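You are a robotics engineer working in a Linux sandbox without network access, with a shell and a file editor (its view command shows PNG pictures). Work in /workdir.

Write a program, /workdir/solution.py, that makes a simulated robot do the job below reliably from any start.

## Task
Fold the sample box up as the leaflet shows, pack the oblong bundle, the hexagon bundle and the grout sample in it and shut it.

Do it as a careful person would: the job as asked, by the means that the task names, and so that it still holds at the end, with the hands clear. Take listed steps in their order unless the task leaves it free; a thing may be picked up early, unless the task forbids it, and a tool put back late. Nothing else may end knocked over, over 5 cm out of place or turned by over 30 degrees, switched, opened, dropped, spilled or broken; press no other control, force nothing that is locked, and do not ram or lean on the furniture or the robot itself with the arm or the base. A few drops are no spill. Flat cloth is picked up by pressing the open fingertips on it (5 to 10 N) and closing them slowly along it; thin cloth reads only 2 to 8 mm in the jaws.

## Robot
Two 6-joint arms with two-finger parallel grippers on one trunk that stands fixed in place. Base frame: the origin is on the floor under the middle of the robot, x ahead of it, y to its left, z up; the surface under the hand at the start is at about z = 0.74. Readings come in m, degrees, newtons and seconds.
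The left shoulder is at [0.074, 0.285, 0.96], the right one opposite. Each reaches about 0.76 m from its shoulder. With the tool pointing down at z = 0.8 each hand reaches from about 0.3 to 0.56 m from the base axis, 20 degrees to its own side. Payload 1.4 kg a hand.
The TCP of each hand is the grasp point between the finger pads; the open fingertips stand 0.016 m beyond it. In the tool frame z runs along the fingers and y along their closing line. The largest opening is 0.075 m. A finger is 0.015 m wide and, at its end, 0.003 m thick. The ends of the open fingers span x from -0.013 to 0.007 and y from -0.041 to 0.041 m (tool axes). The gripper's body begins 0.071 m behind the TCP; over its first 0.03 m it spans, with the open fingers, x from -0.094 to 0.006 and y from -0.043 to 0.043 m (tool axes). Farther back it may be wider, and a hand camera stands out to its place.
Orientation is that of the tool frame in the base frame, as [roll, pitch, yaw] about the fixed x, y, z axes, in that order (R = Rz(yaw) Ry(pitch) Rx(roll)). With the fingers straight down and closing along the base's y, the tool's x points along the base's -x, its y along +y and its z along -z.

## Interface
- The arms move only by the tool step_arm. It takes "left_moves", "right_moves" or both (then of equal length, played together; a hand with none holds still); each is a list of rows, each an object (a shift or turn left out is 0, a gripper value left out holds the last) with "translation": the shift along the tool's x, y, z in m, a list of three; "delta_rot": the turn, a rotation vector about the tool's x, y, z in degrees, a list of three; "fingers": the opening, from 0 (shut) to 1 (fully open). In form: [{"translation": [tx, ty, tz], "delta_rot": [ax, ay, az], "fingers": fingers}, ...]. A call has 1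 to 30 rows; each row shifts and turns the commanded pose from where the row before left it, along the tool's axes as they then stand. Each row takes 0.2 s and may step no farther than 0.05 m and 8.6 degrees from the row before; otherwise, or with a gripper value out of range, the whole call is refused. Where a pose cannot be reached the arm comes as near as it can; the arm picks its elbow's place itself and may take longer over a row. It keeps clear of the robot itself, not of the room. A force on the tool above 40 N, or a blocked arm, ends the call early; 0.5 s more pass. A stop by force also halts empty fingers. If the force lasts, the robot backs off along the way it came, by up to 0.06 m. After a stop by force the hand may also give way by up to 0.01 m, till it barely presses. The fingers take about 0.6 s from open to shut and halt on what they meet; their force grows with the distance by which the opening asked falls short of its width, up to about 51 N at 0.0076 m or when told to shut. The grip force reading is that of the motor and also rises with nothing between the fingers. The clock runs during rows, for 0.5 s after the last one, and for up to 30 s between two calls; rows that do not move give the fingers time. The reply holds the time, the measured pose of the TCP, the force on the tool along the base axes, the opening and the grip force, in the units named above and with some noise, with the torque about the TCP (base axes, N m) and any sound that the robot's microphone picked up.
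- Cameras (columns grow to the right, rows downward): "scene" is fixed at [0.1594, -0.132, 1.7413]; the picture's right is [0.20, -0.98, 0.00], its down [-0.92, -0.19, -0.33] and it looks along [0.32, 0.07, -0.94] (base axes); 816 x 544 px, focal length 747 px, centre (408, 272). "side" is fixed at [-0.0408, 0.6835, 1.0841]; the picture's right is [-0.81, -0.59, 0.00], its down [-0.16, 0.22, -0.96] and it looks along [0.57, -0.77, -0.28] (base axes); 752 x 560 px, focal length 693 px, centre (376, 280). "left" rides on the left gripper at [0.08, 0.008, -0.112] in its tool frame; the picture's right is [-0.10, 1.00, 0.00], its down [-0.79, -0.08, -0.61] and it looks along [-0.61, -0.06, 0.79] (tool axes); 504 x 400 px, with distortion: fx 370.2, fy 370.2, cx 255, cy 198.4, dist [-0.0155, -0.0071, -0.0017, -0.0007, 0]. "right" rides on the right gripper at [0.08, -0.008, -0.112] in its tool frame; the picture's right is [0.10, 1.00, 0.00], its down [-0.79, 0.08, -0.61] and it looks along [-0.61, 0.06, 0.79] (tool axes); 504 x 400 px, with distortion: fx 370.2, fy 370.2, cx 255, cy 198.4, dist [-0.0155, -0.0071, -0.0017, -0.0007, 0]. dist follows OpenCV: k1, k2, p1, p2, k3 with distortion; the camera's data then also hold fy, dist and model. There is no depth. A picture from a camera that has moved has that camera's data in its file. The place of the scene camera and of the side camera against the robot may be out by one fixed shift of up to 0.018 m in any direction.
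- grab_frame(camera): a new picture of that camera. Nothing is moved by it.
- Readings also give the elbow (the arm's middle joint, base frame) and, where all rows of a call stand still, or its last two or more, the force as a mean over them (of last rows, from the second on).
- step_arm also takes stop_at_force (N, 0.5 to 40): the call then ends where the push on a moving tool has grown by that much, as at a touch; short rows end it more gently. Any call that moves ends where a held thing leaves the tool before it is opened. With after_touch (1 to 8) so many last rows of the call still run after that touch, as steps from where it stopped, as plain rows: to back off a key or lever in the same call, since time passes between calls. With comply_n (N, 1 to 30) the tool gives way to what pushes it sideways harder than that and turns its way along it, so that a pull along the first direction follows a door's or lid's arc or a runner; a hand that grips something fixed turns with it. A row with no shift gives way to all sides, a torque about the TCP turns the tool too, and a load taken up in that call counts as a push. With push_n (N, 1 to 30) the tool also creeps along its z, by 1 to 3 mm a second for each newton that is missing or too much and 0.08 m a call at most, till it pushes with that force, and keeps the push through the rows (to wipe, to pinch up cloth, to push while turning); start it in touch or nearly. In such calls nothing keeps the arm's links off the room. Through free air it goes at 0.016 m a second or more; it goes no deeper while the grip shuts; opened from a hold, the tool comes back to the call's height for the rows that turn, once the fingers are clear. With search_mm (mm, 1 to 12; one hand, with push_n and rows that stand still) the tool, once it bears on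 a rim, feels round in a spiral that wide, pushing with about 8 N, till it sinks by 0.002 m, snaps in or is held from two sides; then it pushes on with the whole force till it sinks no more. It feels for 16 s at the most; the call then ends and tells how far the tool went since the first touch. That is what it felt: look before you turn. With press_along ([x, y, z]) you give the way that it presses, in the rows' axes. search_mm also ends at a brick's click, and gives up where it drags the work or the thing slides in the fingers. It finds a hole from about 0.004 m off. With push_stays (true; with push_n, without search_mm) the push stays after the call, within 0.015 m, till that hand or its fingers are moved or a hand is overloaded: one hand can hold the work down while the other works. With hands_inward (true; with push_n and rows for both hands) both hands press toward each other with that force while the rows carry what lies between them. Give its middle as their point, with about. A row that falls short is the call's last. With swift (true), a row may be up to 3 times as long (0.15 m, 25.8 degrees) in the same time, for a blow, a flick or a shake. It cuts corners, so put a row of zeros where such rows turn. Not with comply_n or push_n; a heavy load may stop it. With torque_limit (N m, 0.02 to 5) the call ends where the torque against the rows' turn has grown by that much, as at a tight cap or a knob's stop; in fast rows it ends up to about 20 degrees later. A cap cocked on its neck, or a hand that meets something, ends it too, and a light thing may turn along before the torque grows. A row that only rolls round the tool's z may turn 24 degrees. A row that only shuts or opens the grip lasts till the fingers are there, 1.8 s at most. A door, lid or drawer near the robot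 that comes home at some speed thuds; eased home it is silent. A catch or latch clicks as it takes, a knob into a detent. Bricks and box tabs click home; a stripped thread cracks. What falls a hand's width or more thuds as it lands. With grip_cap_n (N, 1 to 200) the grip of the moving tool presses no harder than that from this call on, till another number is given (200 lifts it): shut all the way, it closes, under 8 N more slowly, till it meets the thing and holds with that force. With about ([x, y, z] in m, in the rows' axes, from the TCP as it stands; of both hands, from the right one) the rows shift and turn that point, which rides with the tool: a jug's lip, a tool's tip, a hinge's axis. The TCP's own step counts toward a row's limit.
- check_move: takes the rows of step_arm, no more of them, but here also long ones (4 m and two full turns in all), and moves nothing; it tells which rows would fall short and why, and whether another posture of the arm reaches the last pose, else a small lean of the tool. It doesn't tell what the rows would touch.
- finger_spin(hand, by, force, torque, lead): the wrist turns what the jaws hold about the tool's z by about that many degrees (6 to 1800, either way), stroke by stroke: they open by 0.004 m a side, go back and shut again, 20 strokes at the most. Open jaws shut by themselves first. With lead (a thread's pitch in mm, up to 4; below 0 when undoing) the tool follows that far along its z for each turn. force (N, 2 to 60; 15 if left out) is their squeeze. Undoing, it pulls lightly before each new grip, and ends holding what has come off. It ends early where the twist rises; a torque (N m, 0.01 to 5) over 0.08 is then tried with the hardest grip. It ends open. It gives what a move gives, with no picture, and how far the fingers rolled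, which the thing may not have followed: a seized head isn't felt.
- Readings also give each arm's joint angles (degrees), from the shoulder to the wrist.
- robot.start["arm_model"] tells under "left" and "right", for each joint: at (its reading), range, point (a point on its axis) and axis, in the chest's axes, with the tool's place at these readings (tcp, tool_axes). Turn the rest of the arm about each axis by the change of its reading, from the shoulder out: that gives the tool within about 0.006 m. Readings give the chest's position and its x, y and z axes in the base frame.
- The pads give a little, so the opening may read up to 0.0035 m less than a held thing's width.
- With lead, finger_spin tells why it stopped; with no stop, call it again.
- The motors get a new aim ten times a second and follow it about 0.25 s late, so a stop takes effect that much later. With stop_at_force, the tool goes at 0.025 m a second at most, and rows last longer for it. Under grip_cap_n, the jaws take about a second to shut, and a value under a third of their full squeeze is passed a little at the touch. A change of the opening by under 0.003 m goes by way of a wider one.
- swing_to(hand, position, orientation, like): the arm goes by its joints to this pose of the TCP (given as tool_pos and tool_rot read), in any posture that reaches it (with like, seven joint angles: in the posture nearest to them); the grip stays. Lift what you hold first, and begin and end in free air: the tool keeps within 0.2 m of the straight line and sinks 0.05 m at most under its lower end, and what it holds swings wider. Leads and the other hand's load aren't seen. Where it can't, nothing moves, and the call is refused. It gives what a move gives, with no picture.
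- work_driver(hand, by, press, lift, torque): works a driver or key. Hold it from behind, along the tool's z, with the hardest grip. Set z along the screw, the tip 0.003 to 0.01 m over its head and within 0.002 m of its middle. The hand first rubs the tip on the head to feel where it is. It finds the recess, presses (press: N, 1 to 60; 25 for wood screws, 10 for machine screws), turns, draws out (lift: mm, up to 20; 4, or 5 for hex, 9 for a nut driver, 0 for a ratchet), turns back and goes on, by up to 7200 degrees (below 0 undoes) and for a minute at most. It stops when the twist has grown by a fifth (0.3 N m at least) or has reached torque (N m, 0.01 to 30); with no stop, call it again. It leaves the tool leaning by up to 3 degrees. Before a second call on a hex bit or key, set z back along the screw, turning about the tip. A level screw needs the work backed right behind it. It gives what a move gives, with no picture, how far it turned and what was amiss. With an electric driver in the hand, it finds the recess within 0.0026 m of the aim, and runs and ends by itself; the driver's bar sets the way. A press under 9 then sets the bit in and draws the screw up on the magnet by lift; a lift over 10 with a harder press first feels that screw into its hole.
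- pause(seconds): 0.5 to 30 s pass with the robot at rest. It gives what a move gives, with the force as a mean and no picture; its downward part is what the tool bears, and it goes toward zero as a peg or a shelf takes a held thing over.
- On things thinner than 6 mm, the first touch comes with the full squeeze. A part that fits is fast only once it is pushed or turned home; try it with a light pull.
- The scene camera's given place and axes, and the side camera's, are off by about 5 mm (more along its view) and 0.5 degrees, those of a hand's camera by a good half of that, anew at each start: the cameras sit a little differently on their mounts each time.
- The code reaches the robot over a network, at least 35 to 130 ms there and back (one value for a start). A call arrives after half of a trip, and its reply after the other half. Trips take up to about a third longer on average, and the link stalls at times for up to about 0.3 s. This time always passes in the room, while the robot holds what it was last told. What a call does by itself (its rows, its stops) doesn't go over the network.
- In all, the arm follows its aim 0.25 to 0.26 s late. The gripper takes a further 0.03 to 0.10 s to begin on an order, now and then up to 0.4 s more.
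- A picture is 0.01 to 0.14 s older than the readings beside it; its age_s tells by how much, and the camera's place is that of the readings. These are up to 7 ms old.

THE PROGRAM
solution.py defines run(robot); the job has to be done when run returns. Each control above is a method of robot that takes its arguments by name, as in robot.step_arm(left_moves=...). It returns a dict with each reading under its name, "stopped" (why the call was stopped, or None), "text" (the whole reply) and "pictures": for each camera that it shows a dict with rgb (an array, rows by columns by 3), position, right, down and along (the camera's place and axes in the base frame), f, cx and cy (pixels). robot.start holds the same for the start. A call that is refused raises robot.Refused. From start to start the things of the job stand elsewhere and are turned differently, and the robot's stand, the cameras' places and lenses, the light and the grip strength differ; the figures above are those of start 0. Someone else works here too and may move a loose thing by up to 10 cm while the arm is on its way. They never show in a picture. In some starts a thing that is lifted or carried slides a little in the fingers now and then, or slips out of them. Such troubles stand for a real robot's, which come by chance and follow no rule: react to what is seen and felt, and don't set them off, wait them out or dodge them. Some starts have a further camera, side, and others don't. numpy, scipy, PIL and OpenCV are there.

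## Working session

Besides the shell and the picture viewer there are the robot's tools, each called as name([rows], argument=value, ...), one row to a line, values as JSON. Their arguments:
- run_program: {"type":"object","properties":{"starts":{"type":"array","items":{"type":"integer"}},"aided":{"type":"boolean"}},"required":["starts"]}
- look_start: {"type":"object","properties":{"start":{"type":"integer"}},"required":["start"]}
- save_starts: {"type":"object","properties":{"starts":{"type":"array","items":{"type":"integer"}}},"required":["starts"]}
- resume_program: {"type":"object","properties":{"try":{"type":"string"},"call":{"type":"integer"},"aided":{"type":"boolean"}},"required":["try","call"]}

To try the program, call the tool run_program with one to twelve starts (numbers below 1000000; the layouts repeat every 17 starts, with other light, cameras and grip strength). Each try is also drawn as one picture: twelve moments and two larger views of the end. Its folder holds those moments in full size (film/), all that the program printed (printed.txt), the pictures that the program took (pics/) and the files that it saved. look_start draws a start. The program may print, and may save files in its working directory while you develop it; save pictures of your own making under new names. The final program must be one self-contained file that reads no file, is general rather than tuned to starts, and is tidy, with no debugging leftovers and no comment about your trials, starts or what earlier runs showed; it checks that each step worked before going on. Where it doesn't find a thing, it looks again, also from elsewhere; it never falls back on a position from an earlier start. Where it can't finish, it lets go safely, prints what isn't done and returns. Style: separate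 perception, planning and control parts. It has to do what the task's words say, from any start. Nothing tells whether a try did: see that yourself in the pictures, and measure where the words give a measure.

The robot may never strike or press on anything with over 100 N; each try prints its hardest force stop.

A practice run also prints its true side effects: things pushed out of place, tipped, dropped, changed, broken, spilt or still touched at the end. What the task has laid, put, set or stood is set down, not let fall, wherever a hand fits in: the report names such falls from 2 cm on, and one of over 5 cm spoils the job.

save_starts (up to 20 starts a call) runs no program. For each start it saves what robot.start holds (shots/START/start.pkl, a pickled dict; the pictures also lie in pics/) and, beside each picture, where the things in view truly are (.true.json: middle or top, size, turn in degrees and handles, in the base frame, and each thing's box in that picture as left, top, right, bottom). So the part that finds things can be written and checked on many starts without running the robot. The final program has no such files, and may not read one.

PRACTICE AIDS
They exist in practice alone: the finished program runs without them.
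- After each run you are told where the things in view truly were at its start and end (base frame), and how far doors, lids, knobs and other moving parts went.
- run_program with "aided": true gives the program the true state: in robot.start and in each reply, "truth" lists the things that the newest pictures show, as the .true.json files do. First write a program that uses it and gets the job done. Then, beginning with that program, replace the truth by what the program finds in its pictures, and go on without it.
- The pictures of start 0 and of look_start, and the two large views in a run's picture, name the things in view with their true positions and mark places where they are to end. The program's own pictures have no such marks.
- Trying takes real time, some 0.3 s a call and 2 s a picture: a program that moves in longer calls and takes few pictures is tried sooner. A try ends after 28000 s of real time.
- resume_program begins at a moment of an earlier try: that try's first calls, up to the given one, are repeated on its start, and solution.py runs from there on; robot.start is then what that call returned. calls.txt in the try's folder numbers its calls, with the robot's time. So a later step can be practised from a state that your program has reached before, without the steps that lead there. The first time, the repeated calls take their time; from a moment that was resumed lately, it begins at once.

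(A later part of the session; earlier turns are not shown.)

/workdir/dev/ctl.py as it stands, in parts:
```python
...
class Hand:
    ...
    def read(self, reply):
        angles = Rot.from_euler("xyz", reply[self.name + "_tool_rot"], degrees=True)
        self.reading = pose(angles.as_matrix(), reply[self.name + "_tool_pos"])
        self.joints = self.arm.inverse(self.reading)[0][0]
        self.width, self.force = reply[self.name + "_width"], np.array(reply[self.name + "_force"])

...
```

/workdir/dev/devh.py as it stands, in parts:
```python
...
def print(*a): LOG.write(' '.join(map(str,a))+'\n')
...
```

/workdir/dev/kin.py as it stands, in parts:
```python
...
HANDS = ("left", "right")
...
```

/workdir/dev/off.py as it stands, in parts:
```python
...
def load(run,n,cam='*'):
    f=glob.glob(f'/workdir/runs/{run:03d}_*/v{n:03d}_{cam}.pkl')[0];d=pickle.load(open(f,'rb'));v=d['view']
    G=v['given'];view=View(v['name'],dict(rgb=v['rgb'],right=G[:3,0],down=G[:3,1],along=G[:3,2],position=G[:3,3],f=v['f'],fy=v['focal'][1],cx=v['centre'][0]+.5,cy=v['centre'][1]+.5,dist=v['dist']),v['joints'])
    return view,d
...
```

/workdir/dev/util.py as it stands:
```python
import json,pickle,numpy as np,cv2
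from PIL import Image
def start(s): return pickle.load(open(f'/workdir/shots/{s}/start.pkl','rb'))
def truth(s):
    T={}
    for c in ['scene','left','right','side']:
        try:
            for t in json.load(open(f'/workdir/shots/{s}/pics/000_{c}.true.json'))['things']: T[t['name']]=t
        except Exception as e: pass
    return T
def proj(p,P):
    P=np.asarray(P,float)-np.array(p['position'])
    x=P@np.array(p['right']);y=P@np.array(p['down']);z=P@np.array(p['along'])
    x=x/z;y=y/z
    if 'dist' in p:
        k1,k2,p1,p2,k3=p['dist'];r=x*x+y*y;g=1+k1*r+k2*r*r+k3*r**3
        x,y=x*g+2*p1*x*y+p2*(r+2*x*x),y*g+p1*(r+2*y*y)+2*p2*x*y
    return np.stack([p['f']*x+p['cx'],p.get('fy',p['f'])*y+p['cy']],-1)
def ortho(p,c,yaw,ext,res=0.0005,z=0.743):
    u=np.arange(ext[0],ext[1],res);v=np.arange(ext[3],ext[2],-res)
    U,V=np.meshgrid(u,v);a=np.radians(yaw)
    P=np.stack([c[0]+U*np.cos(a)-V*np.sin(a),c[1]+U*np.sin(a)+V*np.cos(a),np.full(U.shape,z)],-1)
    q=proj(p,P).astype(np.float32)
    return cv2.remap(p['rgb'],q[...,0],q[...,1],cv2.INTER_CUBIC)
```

```bash
cd /workdir/runs; cut -c1-170 019_start0/log.txt | grep -v ' LOOK' | head -90; echo; grep -E 'PLAN|CHECK|TROUBLE|>>' 019_start8/log.txt 019_start11/log.txt -h | cut -c1-150
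```

```text
PLAN lift near 0.00 l c=0.00 at=[-72.  28.   3.] tilt=3 az=-180 x=90 | -
  CHECK down [0.415, -0.011, 0.741] 27.0 
11 t=20.1     l tip [-109.8   27.6   -4. ] miss [ 0.8 -0.1  5. ] dq [ 0.1 -0.5 -0.2  0.8  0.4 -0. ] F [ 0.4 -3.2 17.2] w 74.9
11 t=20.1     r tip [-248.6  -17.1  236.1] miss [0.5 1.2 8.6] dq [ 0.2  0.6 -0.1  0.  -0.3 -0.1] F [-0.6 -0.7 -0.3] w 75.0
  CHECK nipped [0.415, -0.011, 0.741] 27.0 
14 t=22.3     l tip [-108.7   28.    -4.3] miss [ 2.8 -0.5  5.5] dq [-0.2 -0.5 -0.4  0.8  0.3 -0.3] F [-2.3  2.4 15.7] w 73.0
14 t=22.3     r tip [-248.6  -17.1  236.2] miss [0.5 1.3 8.6] dq [ 0.2  0.7 -0.2  0.1 -0.3 -0.3] F [-1.  -1.3  0.7] w 75.0
  CHECK rolled [0.417, -0.01, 0.741] 27.0 near=15
17 t=24.3     l tip [-101.1   30.9    7. ] miss [-0.1 -3.4 10.5] dq [ 0.  -0.8 -0.9  1.2 -0.3  0.8] F [-1.   3.8 18.4] w 62.3
17 t=24.3     r tip [-248.6  -17.2  236. ] miss [0.5 1.4 8.7] dq [ 0.2  0.7 -0.2  0.1 -0.3 -0.2] F [ 0.2 -0.1 -0.3] w 75.0
  CHECK held [0.417, -0.01, 0.741] 27.0 near=15
20 t=28.1     l tip [-100.4   30.6    6.6] miss [-0.8 -3.1 10.9] dq [ 0.2 -1.  -0.6  1.1 -0.2  0.9] F [-0.7  0.7 17.7] w 58.9
20 t=28.1     r tip [-248.8  -17.   235.8] miss [0.7 1.2 8.9] dq [ 0.2  0.6 -0.2  0.  -0.3 -0.1] F [ 1.  -0.5 -0.1] w 75.0
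PLAN near 0.56 r c=0.16 at=0.0 tilt=16 az=-158 x=92 | l c=0.07 at=[25. 60.  3.] tilt=12 az=60 x=121
  CHECK outside [0.417, -0.01, 0.741] 27.0 near=15
31 t=48.8     l tip [26.2 63.9 -1.1] miss [-1.2 -3.9  5.1] dq [ 0.2 -0.4 -0.5  0.5 -0.5 -0.1] F [ 0.8 -1.7  8.2] w 0.2
31 t=48.8     r tip [-155.1   -5.2    4.7] miss [ 2.8 -0.5 -1.7] dq [ 0.   0.6 -0.2 -0.8  0.3 -0.3] F [-3.2 -2.4 12. ] w 0.0
  CHECK over [0.429, 0.002, 0.741] 31.0 near=9
34 t=53.1     l tip [33.8 68.6 -1.3] miss [-8.8 -8.6  5.4] dq [ 0.8 -0.3 -0.6  0.5 -1.9  0.4] F [0.9 0.8 9.8] w 0.2
34 t=53.1     r tip [-125.8   -8.8    5.6] miss [62.9  8.8 19.5] dq [  0.2  -0.4  -2.3 -10.   -0.6   2.2] F [-11.4  -1.7   6.5] w 0.0
PLAN lift far 0.00 l c=0.41 at=[72. 55.  3.] tilt=8 az=67 x=90 | -
  CHECK down [0.429, 0.002, 0.741] 31.0 near=18
49 t=84.4     l tip [108.9  57.2  -3.9] miss [ 0.  -2.2  5.7] dq [-0.3 -0.3 -0.9  1.  -1.1  0.1] F [ 0.7 -1.2 17.3] w 74.6
49 t=84.4     r tip [-44.8 -94.2 278.6] miss [-2.1  2.9 -0.5] dq [ 0.1 -0.2  0.4 -0.1 -0.2 -0. ] F [-1.   2.   0.3] w 0.0
  CHECK nipped [0.43, 0.003, 0.741] 31.0 near=18
52 t=86.7     l tip [106.8  56.2  -3.8] miss [-0.8 -1.2  5.8] dq [-0.2 -0.4 -0.6  1.  -0.9  0.2] F [ 1.5 -2.6 17.3] w 70.0
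52 t=86.7     r tip [-44.8 -94.3 278.6] miss [-2.2  3.1 -0.5] dq [ 0.2 -0.3  0.4 -0.2 -0.2 -0. ] F [-1.2  2.1 -1.1] w 0.0
  CHECK rolled [0.43, 0.002, 0.741] 31.0 far=13 near=18
55 t=89.4     l tip [98.3 57.5 11.8] miss [ 2.9 -2.5  6.3] dq [-0.1 -0.3 -0.5  0.5  1.2 -0.3] F [ 0.1 -1.7 15.9] w 60.4
55 t=89.4     r tip [-44.8 -94.4 278.7] miss [-2.2  3.2 -0.6] dq [ 0.2 -0.4  0.7 -0.6 -0.2  0.3] F [-0.8  1.3 -0.3] w 0.0
  CHECK held [0.43, 0.002, 0.741] 31.0 far=13 near=18
58 t=93.1     l tip [98.2 57.9 11.4] miss [ 3.  -2.9  6.7] dq [-0.1 -0.3 -0.8  0.7  1.2 -0.4] F [ 0.6 -0.2 17.2] w 58.6
58 t=93.1     r tip [-44.8 -94.5 278.7] miss [-2.2  3.3 -0.6] dq [ 0.2 -0.4  0.8 -0.6 -0.2  0.3] F [-1.9  1.6 -0.3] w 0.0
PLAN far 0.55 l c=0.51 at=55.0 tilt=32 az=68 x=174 | r c=0.00 at=[-25.  30.   3.] tilt=0 az=-180 x=120
  CHECK outside [0.43, 0.002, 0.741] 31.0 far=13 near=18
69 t=113.0     l tip [160.1  56.    5.1] miss [-3.3 -1.7 -1.4] dq [ 0.2  0.2  0.1 -0.2 -0.2  0. ] F [-2.1  0.9  1.8] w 0.3
69 t=113.0     r tip [-27.1  30.2   5. ] miss [ 2.1 -0.2 -2. ] dq [-0.2  0.5 -0.4 -0.2 -0.3  0.1] F [ 0.9  0.6 13.9] w 0.0
  CHECK over [0.429, 0.002, 0.741] 31.0 far=116 near=18
72 t=117.3     l tip [83.8 56.4 23.2] miss [-19.7  -1.4   3.6] dq [ 0.8 -0.2  0.5  1.8 -2.5  0.4] F [ 6.3 -2.1  2.3] w 0.3
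72 t=117.3     r tip [-26.8  30.7   5. ] miss [ 1.8 -0.7 -2. ] dq [-0.2  0.6 -0.6  0.1 -0.2  0.1] F [-0.1  0.4 12.2] w 0.0
PLAN far front ear 0.70 r c=0.70 at=118.0 tilt=32 az=-158 x=-84 | l c=0.00 at=[-50. 110.   3.] tilt=0 az=-180 x=-150
  CHECK outside [0.426, 0.002, 0.741] 31.0 near=18 far=68
86 t=151.7     l tip [-50.7 112.9   1.3] miss [ 0.7 -2.9  1.7] dq [ 0.  -0.2 -0.2 -0.2 -0.2  0.1] F [ 1.  -2.  11.8] w 0.3
86 t=151.7     r tip [ 153.4 -117.5    8.5] miss [-0.9 -0.6 -2.1] dq [-0.1  0.2 -0.1  0.  -0.1 -0.1] F [ 2.  -0.6  1.6] w 0.0
  CHECK over [0.426, 0.001, 0.741] 31.0 far front ear=148 far=61 near=18
89 t=156.6     l tip [-51.7 112.6   1.1] miss [ 1.7 -2.6  1.9] dq [-0.1 -0.1 -0.4  0.1 -0.1  0.1] F [ 0.2 -1.9 10.5] w 0.3
89 t=156.6     r tip [ 80.4 -45.4  35.8] miss [-2.  -0.4 -0.8] dq [ 0.   0.1 -0.8  1.4  0.1  0. ] F [-3.9 -1.  -0.3] w 0.0
PLAN far back ear 0.00 l c=0.00 at=118.0 tilt=0 az=-180 x=180 | r c=0.00 at=[ -50. -110.    3.] tilt=0 az=-180 x=90
  CHECK outside [0.426, 0.001, 0.742] 31.0 far=60 near=18 far front ear=84
103 t=184.8     l tip [137.3 118.4   7.9] miss [-1.4 -0.4 -1.1] dq [-0.   0.   0.4 -0.3 -0.3  0.1] F [-1.9  2.2  1. ] w 0.3
103 t=184.8     r tip [ -53.7 -111.     3.8] miss [ 3.7  1.  -0.8] dq [ 0.1  0.2 -0.1 -0.8 -0.4 -0.2] F [ 0.1  0.4 13. ] w 0.0
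  CHECK over [0.428, 0.001, 0.742] 30.0 far back ear=154 far=64 near=18 far front ear=83
106 t=189.6     l tip [85.1 51.7 38.5] miss [-5.5 -3.4  0.2] dq [ 0.2  0.1  0.   0.1 -1.3  0.4] F [-2.   5.4  1.2] w 0.3
106 t=189.6     r tip [ -54.2 -111.1    3.7] miss [ 4.2  1.1 -0.7] dq [ 0.1  0.3 -0.3 -0.7 -0.5 -0.2] F [-0.7  0.1 12.7] w 0.0
PLAN lift front 0.00 r c=0.61 at=[ -15. -118.    3.] tilt=21 az=-172 x=179 | -
  CHECK down [0.428, 0.001, 0.741] 30.0 far front ear=83 near=18 far=63 far back ear=87
120 t=213.5     l tip [ -3.6  78.4 350. ] miss [0.4 0.2 4.4] dq [-0.  -0.3  0.3 -0.3 -0.3  0.3] F [ 2.4 -1.2  0.1] w 0.3
120 t=213.5     r tip [ -21.4 -157.7    3.2] miss [6.4 2.3 0.1] dq [-0.3  0.4 -0.6 -0.8 -1.9  0.8] F [ 0.8  1.4 19.2] w 74.4
  CHECK nipped [0.429, -0.002, 0.741] 30.0 far front ear=83 near=18 far=63 far back ear=87
123 t=215.7     l tip [ -3.5  78.4 350.1] miss [0.4 0.2 4.3] dq [-0.  -0.2  0.2 -0.  -0.3  0. ] F [ 2.  -1.9  0.6] w 0.3
123 t=215.7     r tip [ -22.1 -156.9    2.5] miss [7.1 4.4 0.9] dq [-0.1  0.3 -0.6 -0.8 -1.9  1. ] F [ 1.6 -1.2 20.1] w 69.5
  CHECK rolled [0.429, -0.002, 0.742] 30.0 inner=21 top=27 far front ear=83 near=18 far=63 far back ear=87
126 t=217.8     l tip [ -3.5  78.5 350.1] miss [0.3 0.1 4.3] dq [-0.  -0.2  0.2 -0.1 -0.3  0.1] F [ 1.8 -0.1  0.8] w 0.3
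126 t=217.8     r tip [ -21.3 -146.1   22.9] miss [6.3 0.8 0.4] dq [-0.   0.1 -0.2 -1.4 -0.5  0.4] F [ 0.  -1.1 20.6] w 61.8
  CHECK held [0.429, -0.002, 0.742] 30.0 inner=21 top=27 far front ear=83 near=18 far=63 far back ear=87
129 t=223.6     l tip [ -3.5  78.6 350.2] miss [0.4 0.  4.2] dq [ 0.  -0.2  0.1 -0.1 -0.2  0.1] F [ 2.8 -0.6  0.7] w 0.3
129 t=223.6     r tip [ -20.8 -145.5   22.7] miss [5.8 0.1 0.6] dq [-0.1  0.1 -0.2 -1.3 -0.5  0.5] F [-0.3  0.2 23.1] w 61.8

PLAN lift near 0.00 l c=0.00 at=[-72. -55.   3.] tilt=3 az=-180 x=90 | -
  CHECK down [0.395, 0.108, 0.741] 39.0 
  CHECK nipped [0.394, 0.107, 0.741] 38.0 
  CHECK rolled [0.394, 0.107, 0.741] 38.0 near=37
  CHECK held [0.394, 0.106, 0.741] 38.0 near=13
PLAN near 0.37 r c=0.17 at=0.0 tilt=16 az=-158 x=92 | l c=0.07 at=[25. 30.  3.] tilt=12 az=-0 x=149
  CHECK outside [0.394, 0.107, 0.741] 38.0 near=13
  CHECK over [0.394, 0.107, 0.741] 38.0 near=136 near front ear=-3 near back ear=-3
PLAN lift far 0.00 l c=0.00 at=[72. 55.  3.] tilt=3 az=-0 x=90 | -
  CHECK down [0.394, 0.107, 0.741] 38.0 near=81
  CHECK nipped [0.396, 0.108, 0.741] 38.0 near=81
  CHECK rolled [0.396, 0.108, 0.741] 38.0 far=10 near=81
  CHECK held [0.396, 0.108, 0.741] 38.0 far=10 near=81
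TROUBLE the far did not come up
PLAN near front ear 0.00 r c=0.00 at=-118.0 tilt=0 az=-180 x=90 | l c=0.00 at=[ 50. 110.   3.] tilt=0 az=-180 x=150
  CHECK outside [0.396, 0.108, 0.741] 38.0 near=81 far=10
  CHECK over [0.396, 0.108, 0.741] 38.0 near front ear=153 near=76 far=10
PLAN near back ear 0.47 l c=0.18 at=-118.0 tilt=16 az=-0 x=69 | r c=0.29 at=[ -50. -110.    3.] tilt=24 az=-120 x=150
  CHECK outside [0.396, 0.108, 0.742] 38.0 near front ear=86 near=76 far=10
  CHECK over [0.402, 0.109, 0.742] 36.0 near back ear=160 near front ear=86 near=75 far=10
PLAN lift front 0.00 r c=1.44 at=[   8. -118.    3.] tilt=14 az=-168 x=179 | -
  CHECK down [0.402, 0.109, 0.741] 36.0 near front ear=86 near=73 far=10 near back ear=90
  CHECK nipped [0.403, 0.107, 0.742] 36.0 near front ear=86 near=73 far=10 near back ear=90
  CHECK rolled [0.403, 0.107, 0.741] 36.0 inner=16 top=29 near front ear=86 near=73 far=10 near back ear=90
  CHECK held [0.403, 0.107, 0.741] 36.0 inner=16 top=29 near front ear=86 near=73 far=10 near back ear=90
PLAN lift near 0.00 l c=0.00 at=[-72.  28.   3.] tilt=3 az=-180 x=90 | -
  CHECK down [0.436, 0.076, 0.741] 16.0 
  CHECK nipped [0.435, 0.076, 0.741] 16.0 
  CHECK rolled [0.437, 0.076, 0.741] 16.0 near=14
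  CHECK held [0.437, 0.076, 0.741] 16.0 near=14
PLAN near 0.81 r c=0.27 at=-55.0 tilt=16 az=-135 x=-66 | l c=0.28 at=[25.  0.  3.] tilt=24 az=60 x=150
  CHECK outside [0.436, 0.077, 0.741] 16.0 near=14
  CHECK over [0.437, 0.077, 0.741] 16.0 near front ear=-4 near=136 near back ear=-4
PLAN lift far 0.00 l c=1.23 at=[72. 55.  3.] tilt=8 az=67 x=90 | -
  CHECK down [0.436, 0.077, 0.741] 16.0 near=81
  CHECK nipped [0.438, 0.077, 0.741] 16.0 near=81
  CHECK rolled [0.438, 0.077, 0.741] 16.0 far=10 near=81
  CHECK held [0.438, 0.077, 0.741] 16.0 far=10 near=81
PLAN far 1.44 l c=1.29 at=55.0 tilt=32 az=90 x=120 | r c=0.07 at=[-25.  30.   3.] tilt=12 az=-120 x=121
  >> 70 stopped in row 6 (left hand): the force on the tool passed its limit at 40 N (the readings are from after the stop); the commanded pose is now
TROUBLE a move was stopped
PLAN near front ear 0.00 r c=0.00 at=-118.0 tilt=0 az=-180 x=112 | l c=0.00 at=[  0. 110.   3.] tilt=0 az=-180 x=150
  CHECK outside [0.429, 0.073, 0.741] 15.0 near=81
  CHECK over [0.429, 0.073, 0.741] 15.0 near front ear=148 near=76
PLAN near back ear 0.10 l c=0.03 at=-118.0 tilt=8 az=22 x=-135 | r c=0.07 at=[   0. -110.    3.] tilt=12 az=180 x=180
  CHECK outside [0.429, 0.073, 0.741] 15.0 near front ear=84 near=74 far=10
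  CHECK over [0.429, 0.073, 0.742] 15.0 near back ear=148 near=71 near front ear=84 far=10
PLAN lift front 0.00 r c=0.33 at=[   8. -118.    3.] tilt=14 az=-168 x=179 | -
  CHECK down [0.429, 0.073, 0.742] 15.0 near front ear=84 near=71 far=10 near back ear=84
  CHECK nipped [0.43, 0.07, 0.742] 15.0 near front ear=83 near=71 far=10 near back ear=84
  CHECK rolled [0.43, 0.07, 0.742] 15.0 inner=15 top=30 near front ear=83 near=71 far=10 near back ear=84
  CHECK held [0.43, 0.07, 0.742] 15.0 inner=15 top=30 near front ear=83 near=71 far=10 near back ear=84
```

View /workdir/runs/019_start0/film.png

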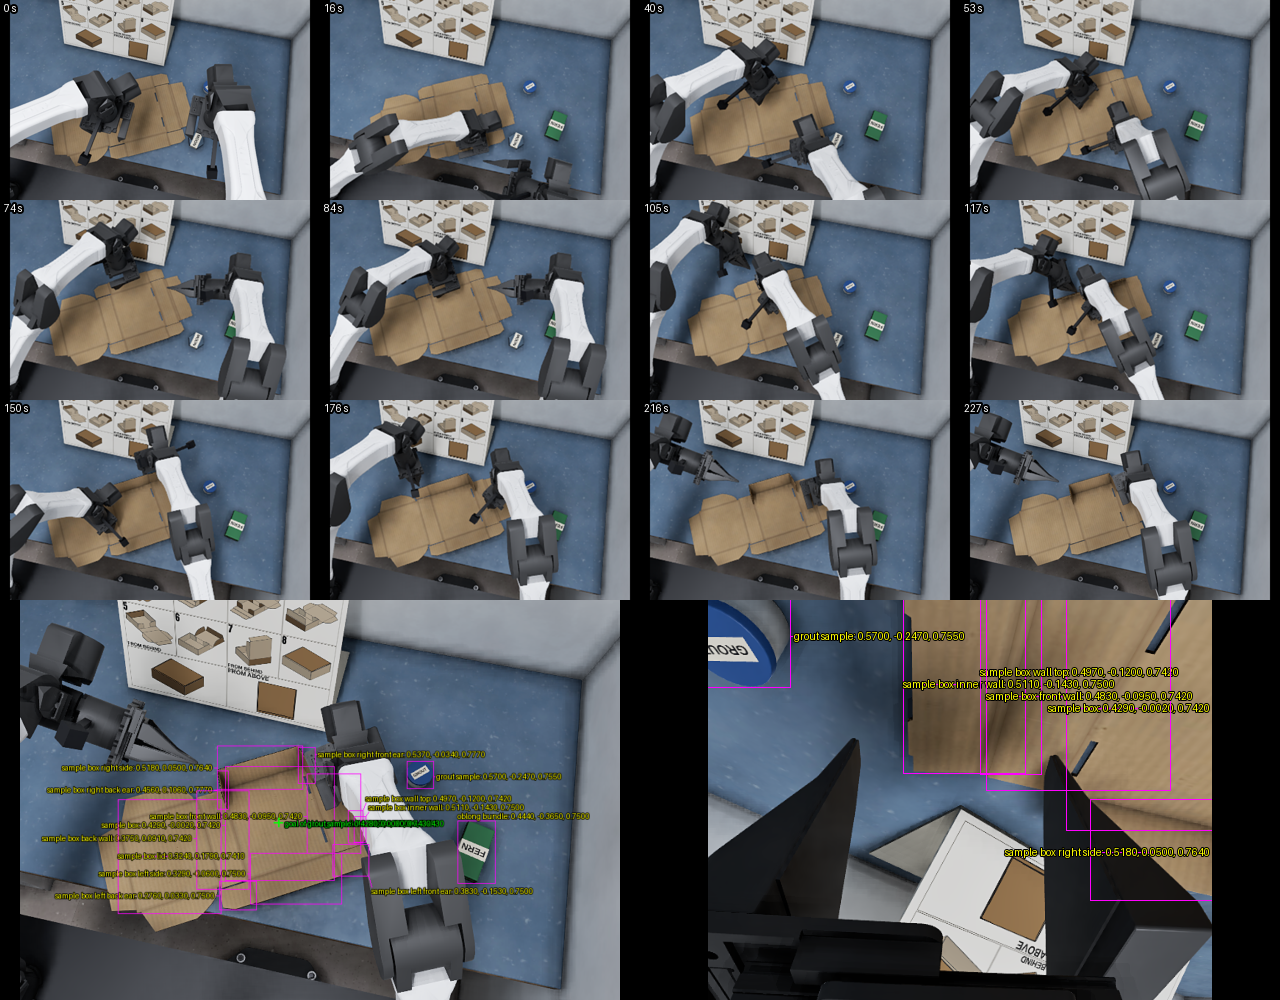

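```bash
cd /workdir/dev; cat > calls.py <<'E'
import sys,pickle,glob
exec(open('/workdir/dev/off.py').read())
def calls(run):
    f=open(glob.glob(f'/workdir/runs/{run}*/calls.pkl')[0],'rb');out={}
    while 1:
        try: n,k,kw,r=pickle.load(f);out[n]=(k,kw,r)
        except EOFError: return out
if __name__=='__main__':
    C=calls(sys.argv[1])
    for n in range(int(sys.argv[2]),int(sys.argv[3])+1):
        if n in C:
            k,kw,r=C[n];print(n,k,{a:(len(b) if isinstance(b,list) else b) for a,b in kw.items()},r['time_s'],r['stopped'])
            for h in HANDS: print('    ',h[0],np.array(r[h+'_tool_pos'])*1000,r[h+'_tool_rot'],r[h+'_force'],r[h+'_joint angles'],r[h+'_width'])
E
python3 calls.py 019_start11 68 71; grep -A8 'PLAN far 1' ../runs/019_start11/log.txt | cut -c1-330; grep LOOK ../runs/019_start8/log.txt | cut -c1-150
```

```text
68 step_arm {'right_moves': 4, 'left_moves': 4} 119.6 None
     l [564.5 174.2 842. ] [-166.7, 28.4, 133.7] [-1.5, -0.4, -0.2] [8.1, 57.0, 0.0, 52.9, 55.6, 62.2, -37.9] 0.0
     r [404.7 104.8 783.8] [166.5, -9.1, 135.9] [-0.2, -0.1, 0.9] [41.8, 57.2, 0.0, 68.5, 41.2, 80.2, 88.2] 0.0001
69 step_arm {'right_moves': 5} 121.2 None
     l [564.5 174.2 841.9] [-166.7, 28.4, 133.7] [-1.6, -0.1, -0.3] [8.1, 57.0, 0.0, 52.9, 55.6, 62.2, -37.9] 0.0
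     r [401.7 102.  764.5] [167.5, -8.8, 135.9] [1.3, 1.4, 9.6] [42.0, 59.2, 0.0, 69.0, 39.8, 80.6, 88.0] 0.0001
70 step_arm {'left_moves': 6, 'right_moves': 6} 123.1 stopped in row 6 (left hand): the force on the tool passed its limit at 40 N (the readings are from after the stop); the commanded pose is now the measured one
     l [563.7 170.9 758. ] [-166.7, 28.7, 133.6] [4.4, 0.1, -0.3] [8.4, 62.8, 0.0, 61.5, 40.9, 62.0, -37.7] 0.0
     r [402.4 108.  770.6] [166.1, -10.0, 136.3] [-0.2, -0.4, -0.5] [42.0, 58.8, 0.0, 69.0, 38.9, 79.3, 88.2] 0.0001
71 step_arm {'left_moves': 5, 'right_moves': 5} 124.8 None
     l [562.9 171.2 833.2] [-166.5, 28.5, 133.7] [-0.9, 0.5, -1.2] [8.3, 57.0, 0.0, 54.9, 53.5, 62.0, -37.8] 0.0
     r [398.3 103.7 838. ] [168.3, -9.5, 136.0] [2.0, 2.5, -1.3] [42.1, 53.4, 0.0, 62.7, 52.7, 79.9, 88.1] 0.0001
PLAN far 1.44 l c=1.29 at=55.0 tilt=32 az=90 x=120 | r c=0.07 at=[-25.  30.   3.] tilt=12 az=-120 x=121
66 LOOK left ok [435.8  70.3  15.6] ([0.438, 0.077], 16.0, 0) near=81/81 far=10/10
67 LOOK right ok [435.6  69.9  15.6] ([0.438, 0.077], 16.0, 0) near=81/81 far=10/10
  >> 70 stopped in row 6 (left hand): the force on the tool passed its limit at 40 N (the readings are from after the stop); the commanded pose is now the measured one ['stopped in row 6 (left hand): the force on the tool passed its limit at 40 N (the readings are from after the stop); the commanded pose is now the measured one'
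TROUBLE a move was stopped
72 LOOK left ok [427.3  66.3  14.5] ([0.429, 0.073], 15.0, 0) near=81/81 far=10/10
73 LOOK right ok [425.7  68.1  14.5] ([0.429, 0.073], 15.0, 0) near=81/81 far=10/10
PLAN near front ear 0.00 r c=0.00 at=-118.0 tilt=0 az=-180 x=112 | l c=0.00 at=[  0. 110.   3.] tilt=0 az=-180 x=150
75 LOOK right ok [426.2  67.3  14.5] ([0.429, 0.073], 15.0, 0) near=81/81 far=10
2 LOOK right ok [404.1 102.   38.8] ([0.395, 0.108], 39.0, 0) 
3 LOOK left ok [404.3 101.2  38.8] ([0.395, 0.108], 39.0, 0) 
5 LOOK left ok [404.4 101.2  38.8] ([0.395, 0.108], 39.0, 0) 
22 LOOK left ok [405.3  98.4  38.6] ([0.394, 0.107], 38.0, 0) near=13/13
23 LOOK right ok [403.7  98.9  38.6] ([0.394, 0.107], 38.0, 0) near=13/13
25 LOOK right ok [404.5  98.4  38.7] ([0.394, 0.107], 38.0, 0) near=13/13
26 LOOK left ok [406.7  97.9  38.5] ([0.394, 0.107], 38.0, 0) near=13/13
38 LOOK right ok [407.5  97.1  38.6] ([0.394, 0.107], 38.0, 0) near=81/81
39 LOOK left ok [408.1  97.   38.5] ([0.394, 0.107], 38.0, 0) near=81/81
41 LOOK right ok [408.2  98.   38.3] ([0.394, 0.107], 38.0, 0) near=81/81
42 LOOK left ok [408.6  98.9  38.2] ([0.394, 0.107], 38.0, 0) near=81/81
44 LOOK left ok [408.8  98.8  38.2] ([0.394, 0.107], 38.0, 0) near=81/81
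62 LOOK left ok [406.9 102.7  38. ] ([0.396, 0.108], 38.0, 0) near=81/81 far=10/10
63 LOOK right ok [408.5 102.6  38.1] ([0.396, 0.108], 38.0, 0) near=81/81 far=10/10
65 LOOK left ok [408.  103.6  38.1] ([0.396, 0.108], 38.0, 0) near=81/81 far=10/10
66 LOOK right ok [408.  103.9  38.1] ([0.396, 0.108], 38.0, 0) near=81/81 far=10/10
68 LOOK right ok [408.  102.2  38.1] ([0.396, 0.108], 38.0, 0) near=81/81 far=10/10
69 LOOK left ok [405.3 104.   38.3] ([0.396, 0.108], 38.0, 0) near=81/81 far=10/10
81 LOOK right ok [404.2 101.4  38.4] ([0.396, 0.108], 38.0, 0) near=76/76 nfe=86/86 far=10/10
82 LOOK left ok [402.7 103.   38.4] ([0.396, 0.108], 38.0, 0) near=76/76 nfe=86/86 far=10/10
84 LOOK left ok [402.8 103.4  38.3] ([0.396, 0.108], 38.0, 0) near=76/76 nfe=86/86 far=10/10
85 LOOK right ok [402.1 103.7  38.1] ([0.396, 0.108], 38.0, 0) near=76/76 nfe=86/86 far=10/10
97 LOOK left ok [403.6 107.2  36.9] ([0.402, 0.109], 36.0, 0) near=73/73 nfe=86/86 nbe=91/90 far=10
98 LOOK right ok [403.5 106.8  36.4] ([0.402, 0.109], 36.0, 0) near=73/73 nfe=86/86 nbe=90/90 far=10
100 LOOK left ok [404.9 106.6  36.1] ([0.402, 0.109], 36.0, 0) near=73/73 nfe=86/86 nbe=91/90 far=10/10
101 LOOK right ok [404.7 106.1  36. ] ([0.402, 0.109], 36.0, 0) near=73/73 nfe=86/86 nbe=90/90 far=10/10
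103 LOOK right ok [404.9 106.2  36. ] ([0.402, 0.109], 36.0, 0) near=73/73 nfe=86/86 nbe=90/90 far=10/10
121 LOOK right ok [407.6 105.6  35.6] ([0.402, 0.107], 36.0, 0) top=11/11 inner=3/3 near=73/73 nfe=86/86 nbe=90/90 far=10/10
122 LOOK left ok [406.9 103.8  35.6] ([0.402, 0.107], 36.0, 0) top=11/11 inner=3/3 near=73/73 nfe=86/86 nbe=90/90 far=10/10
```

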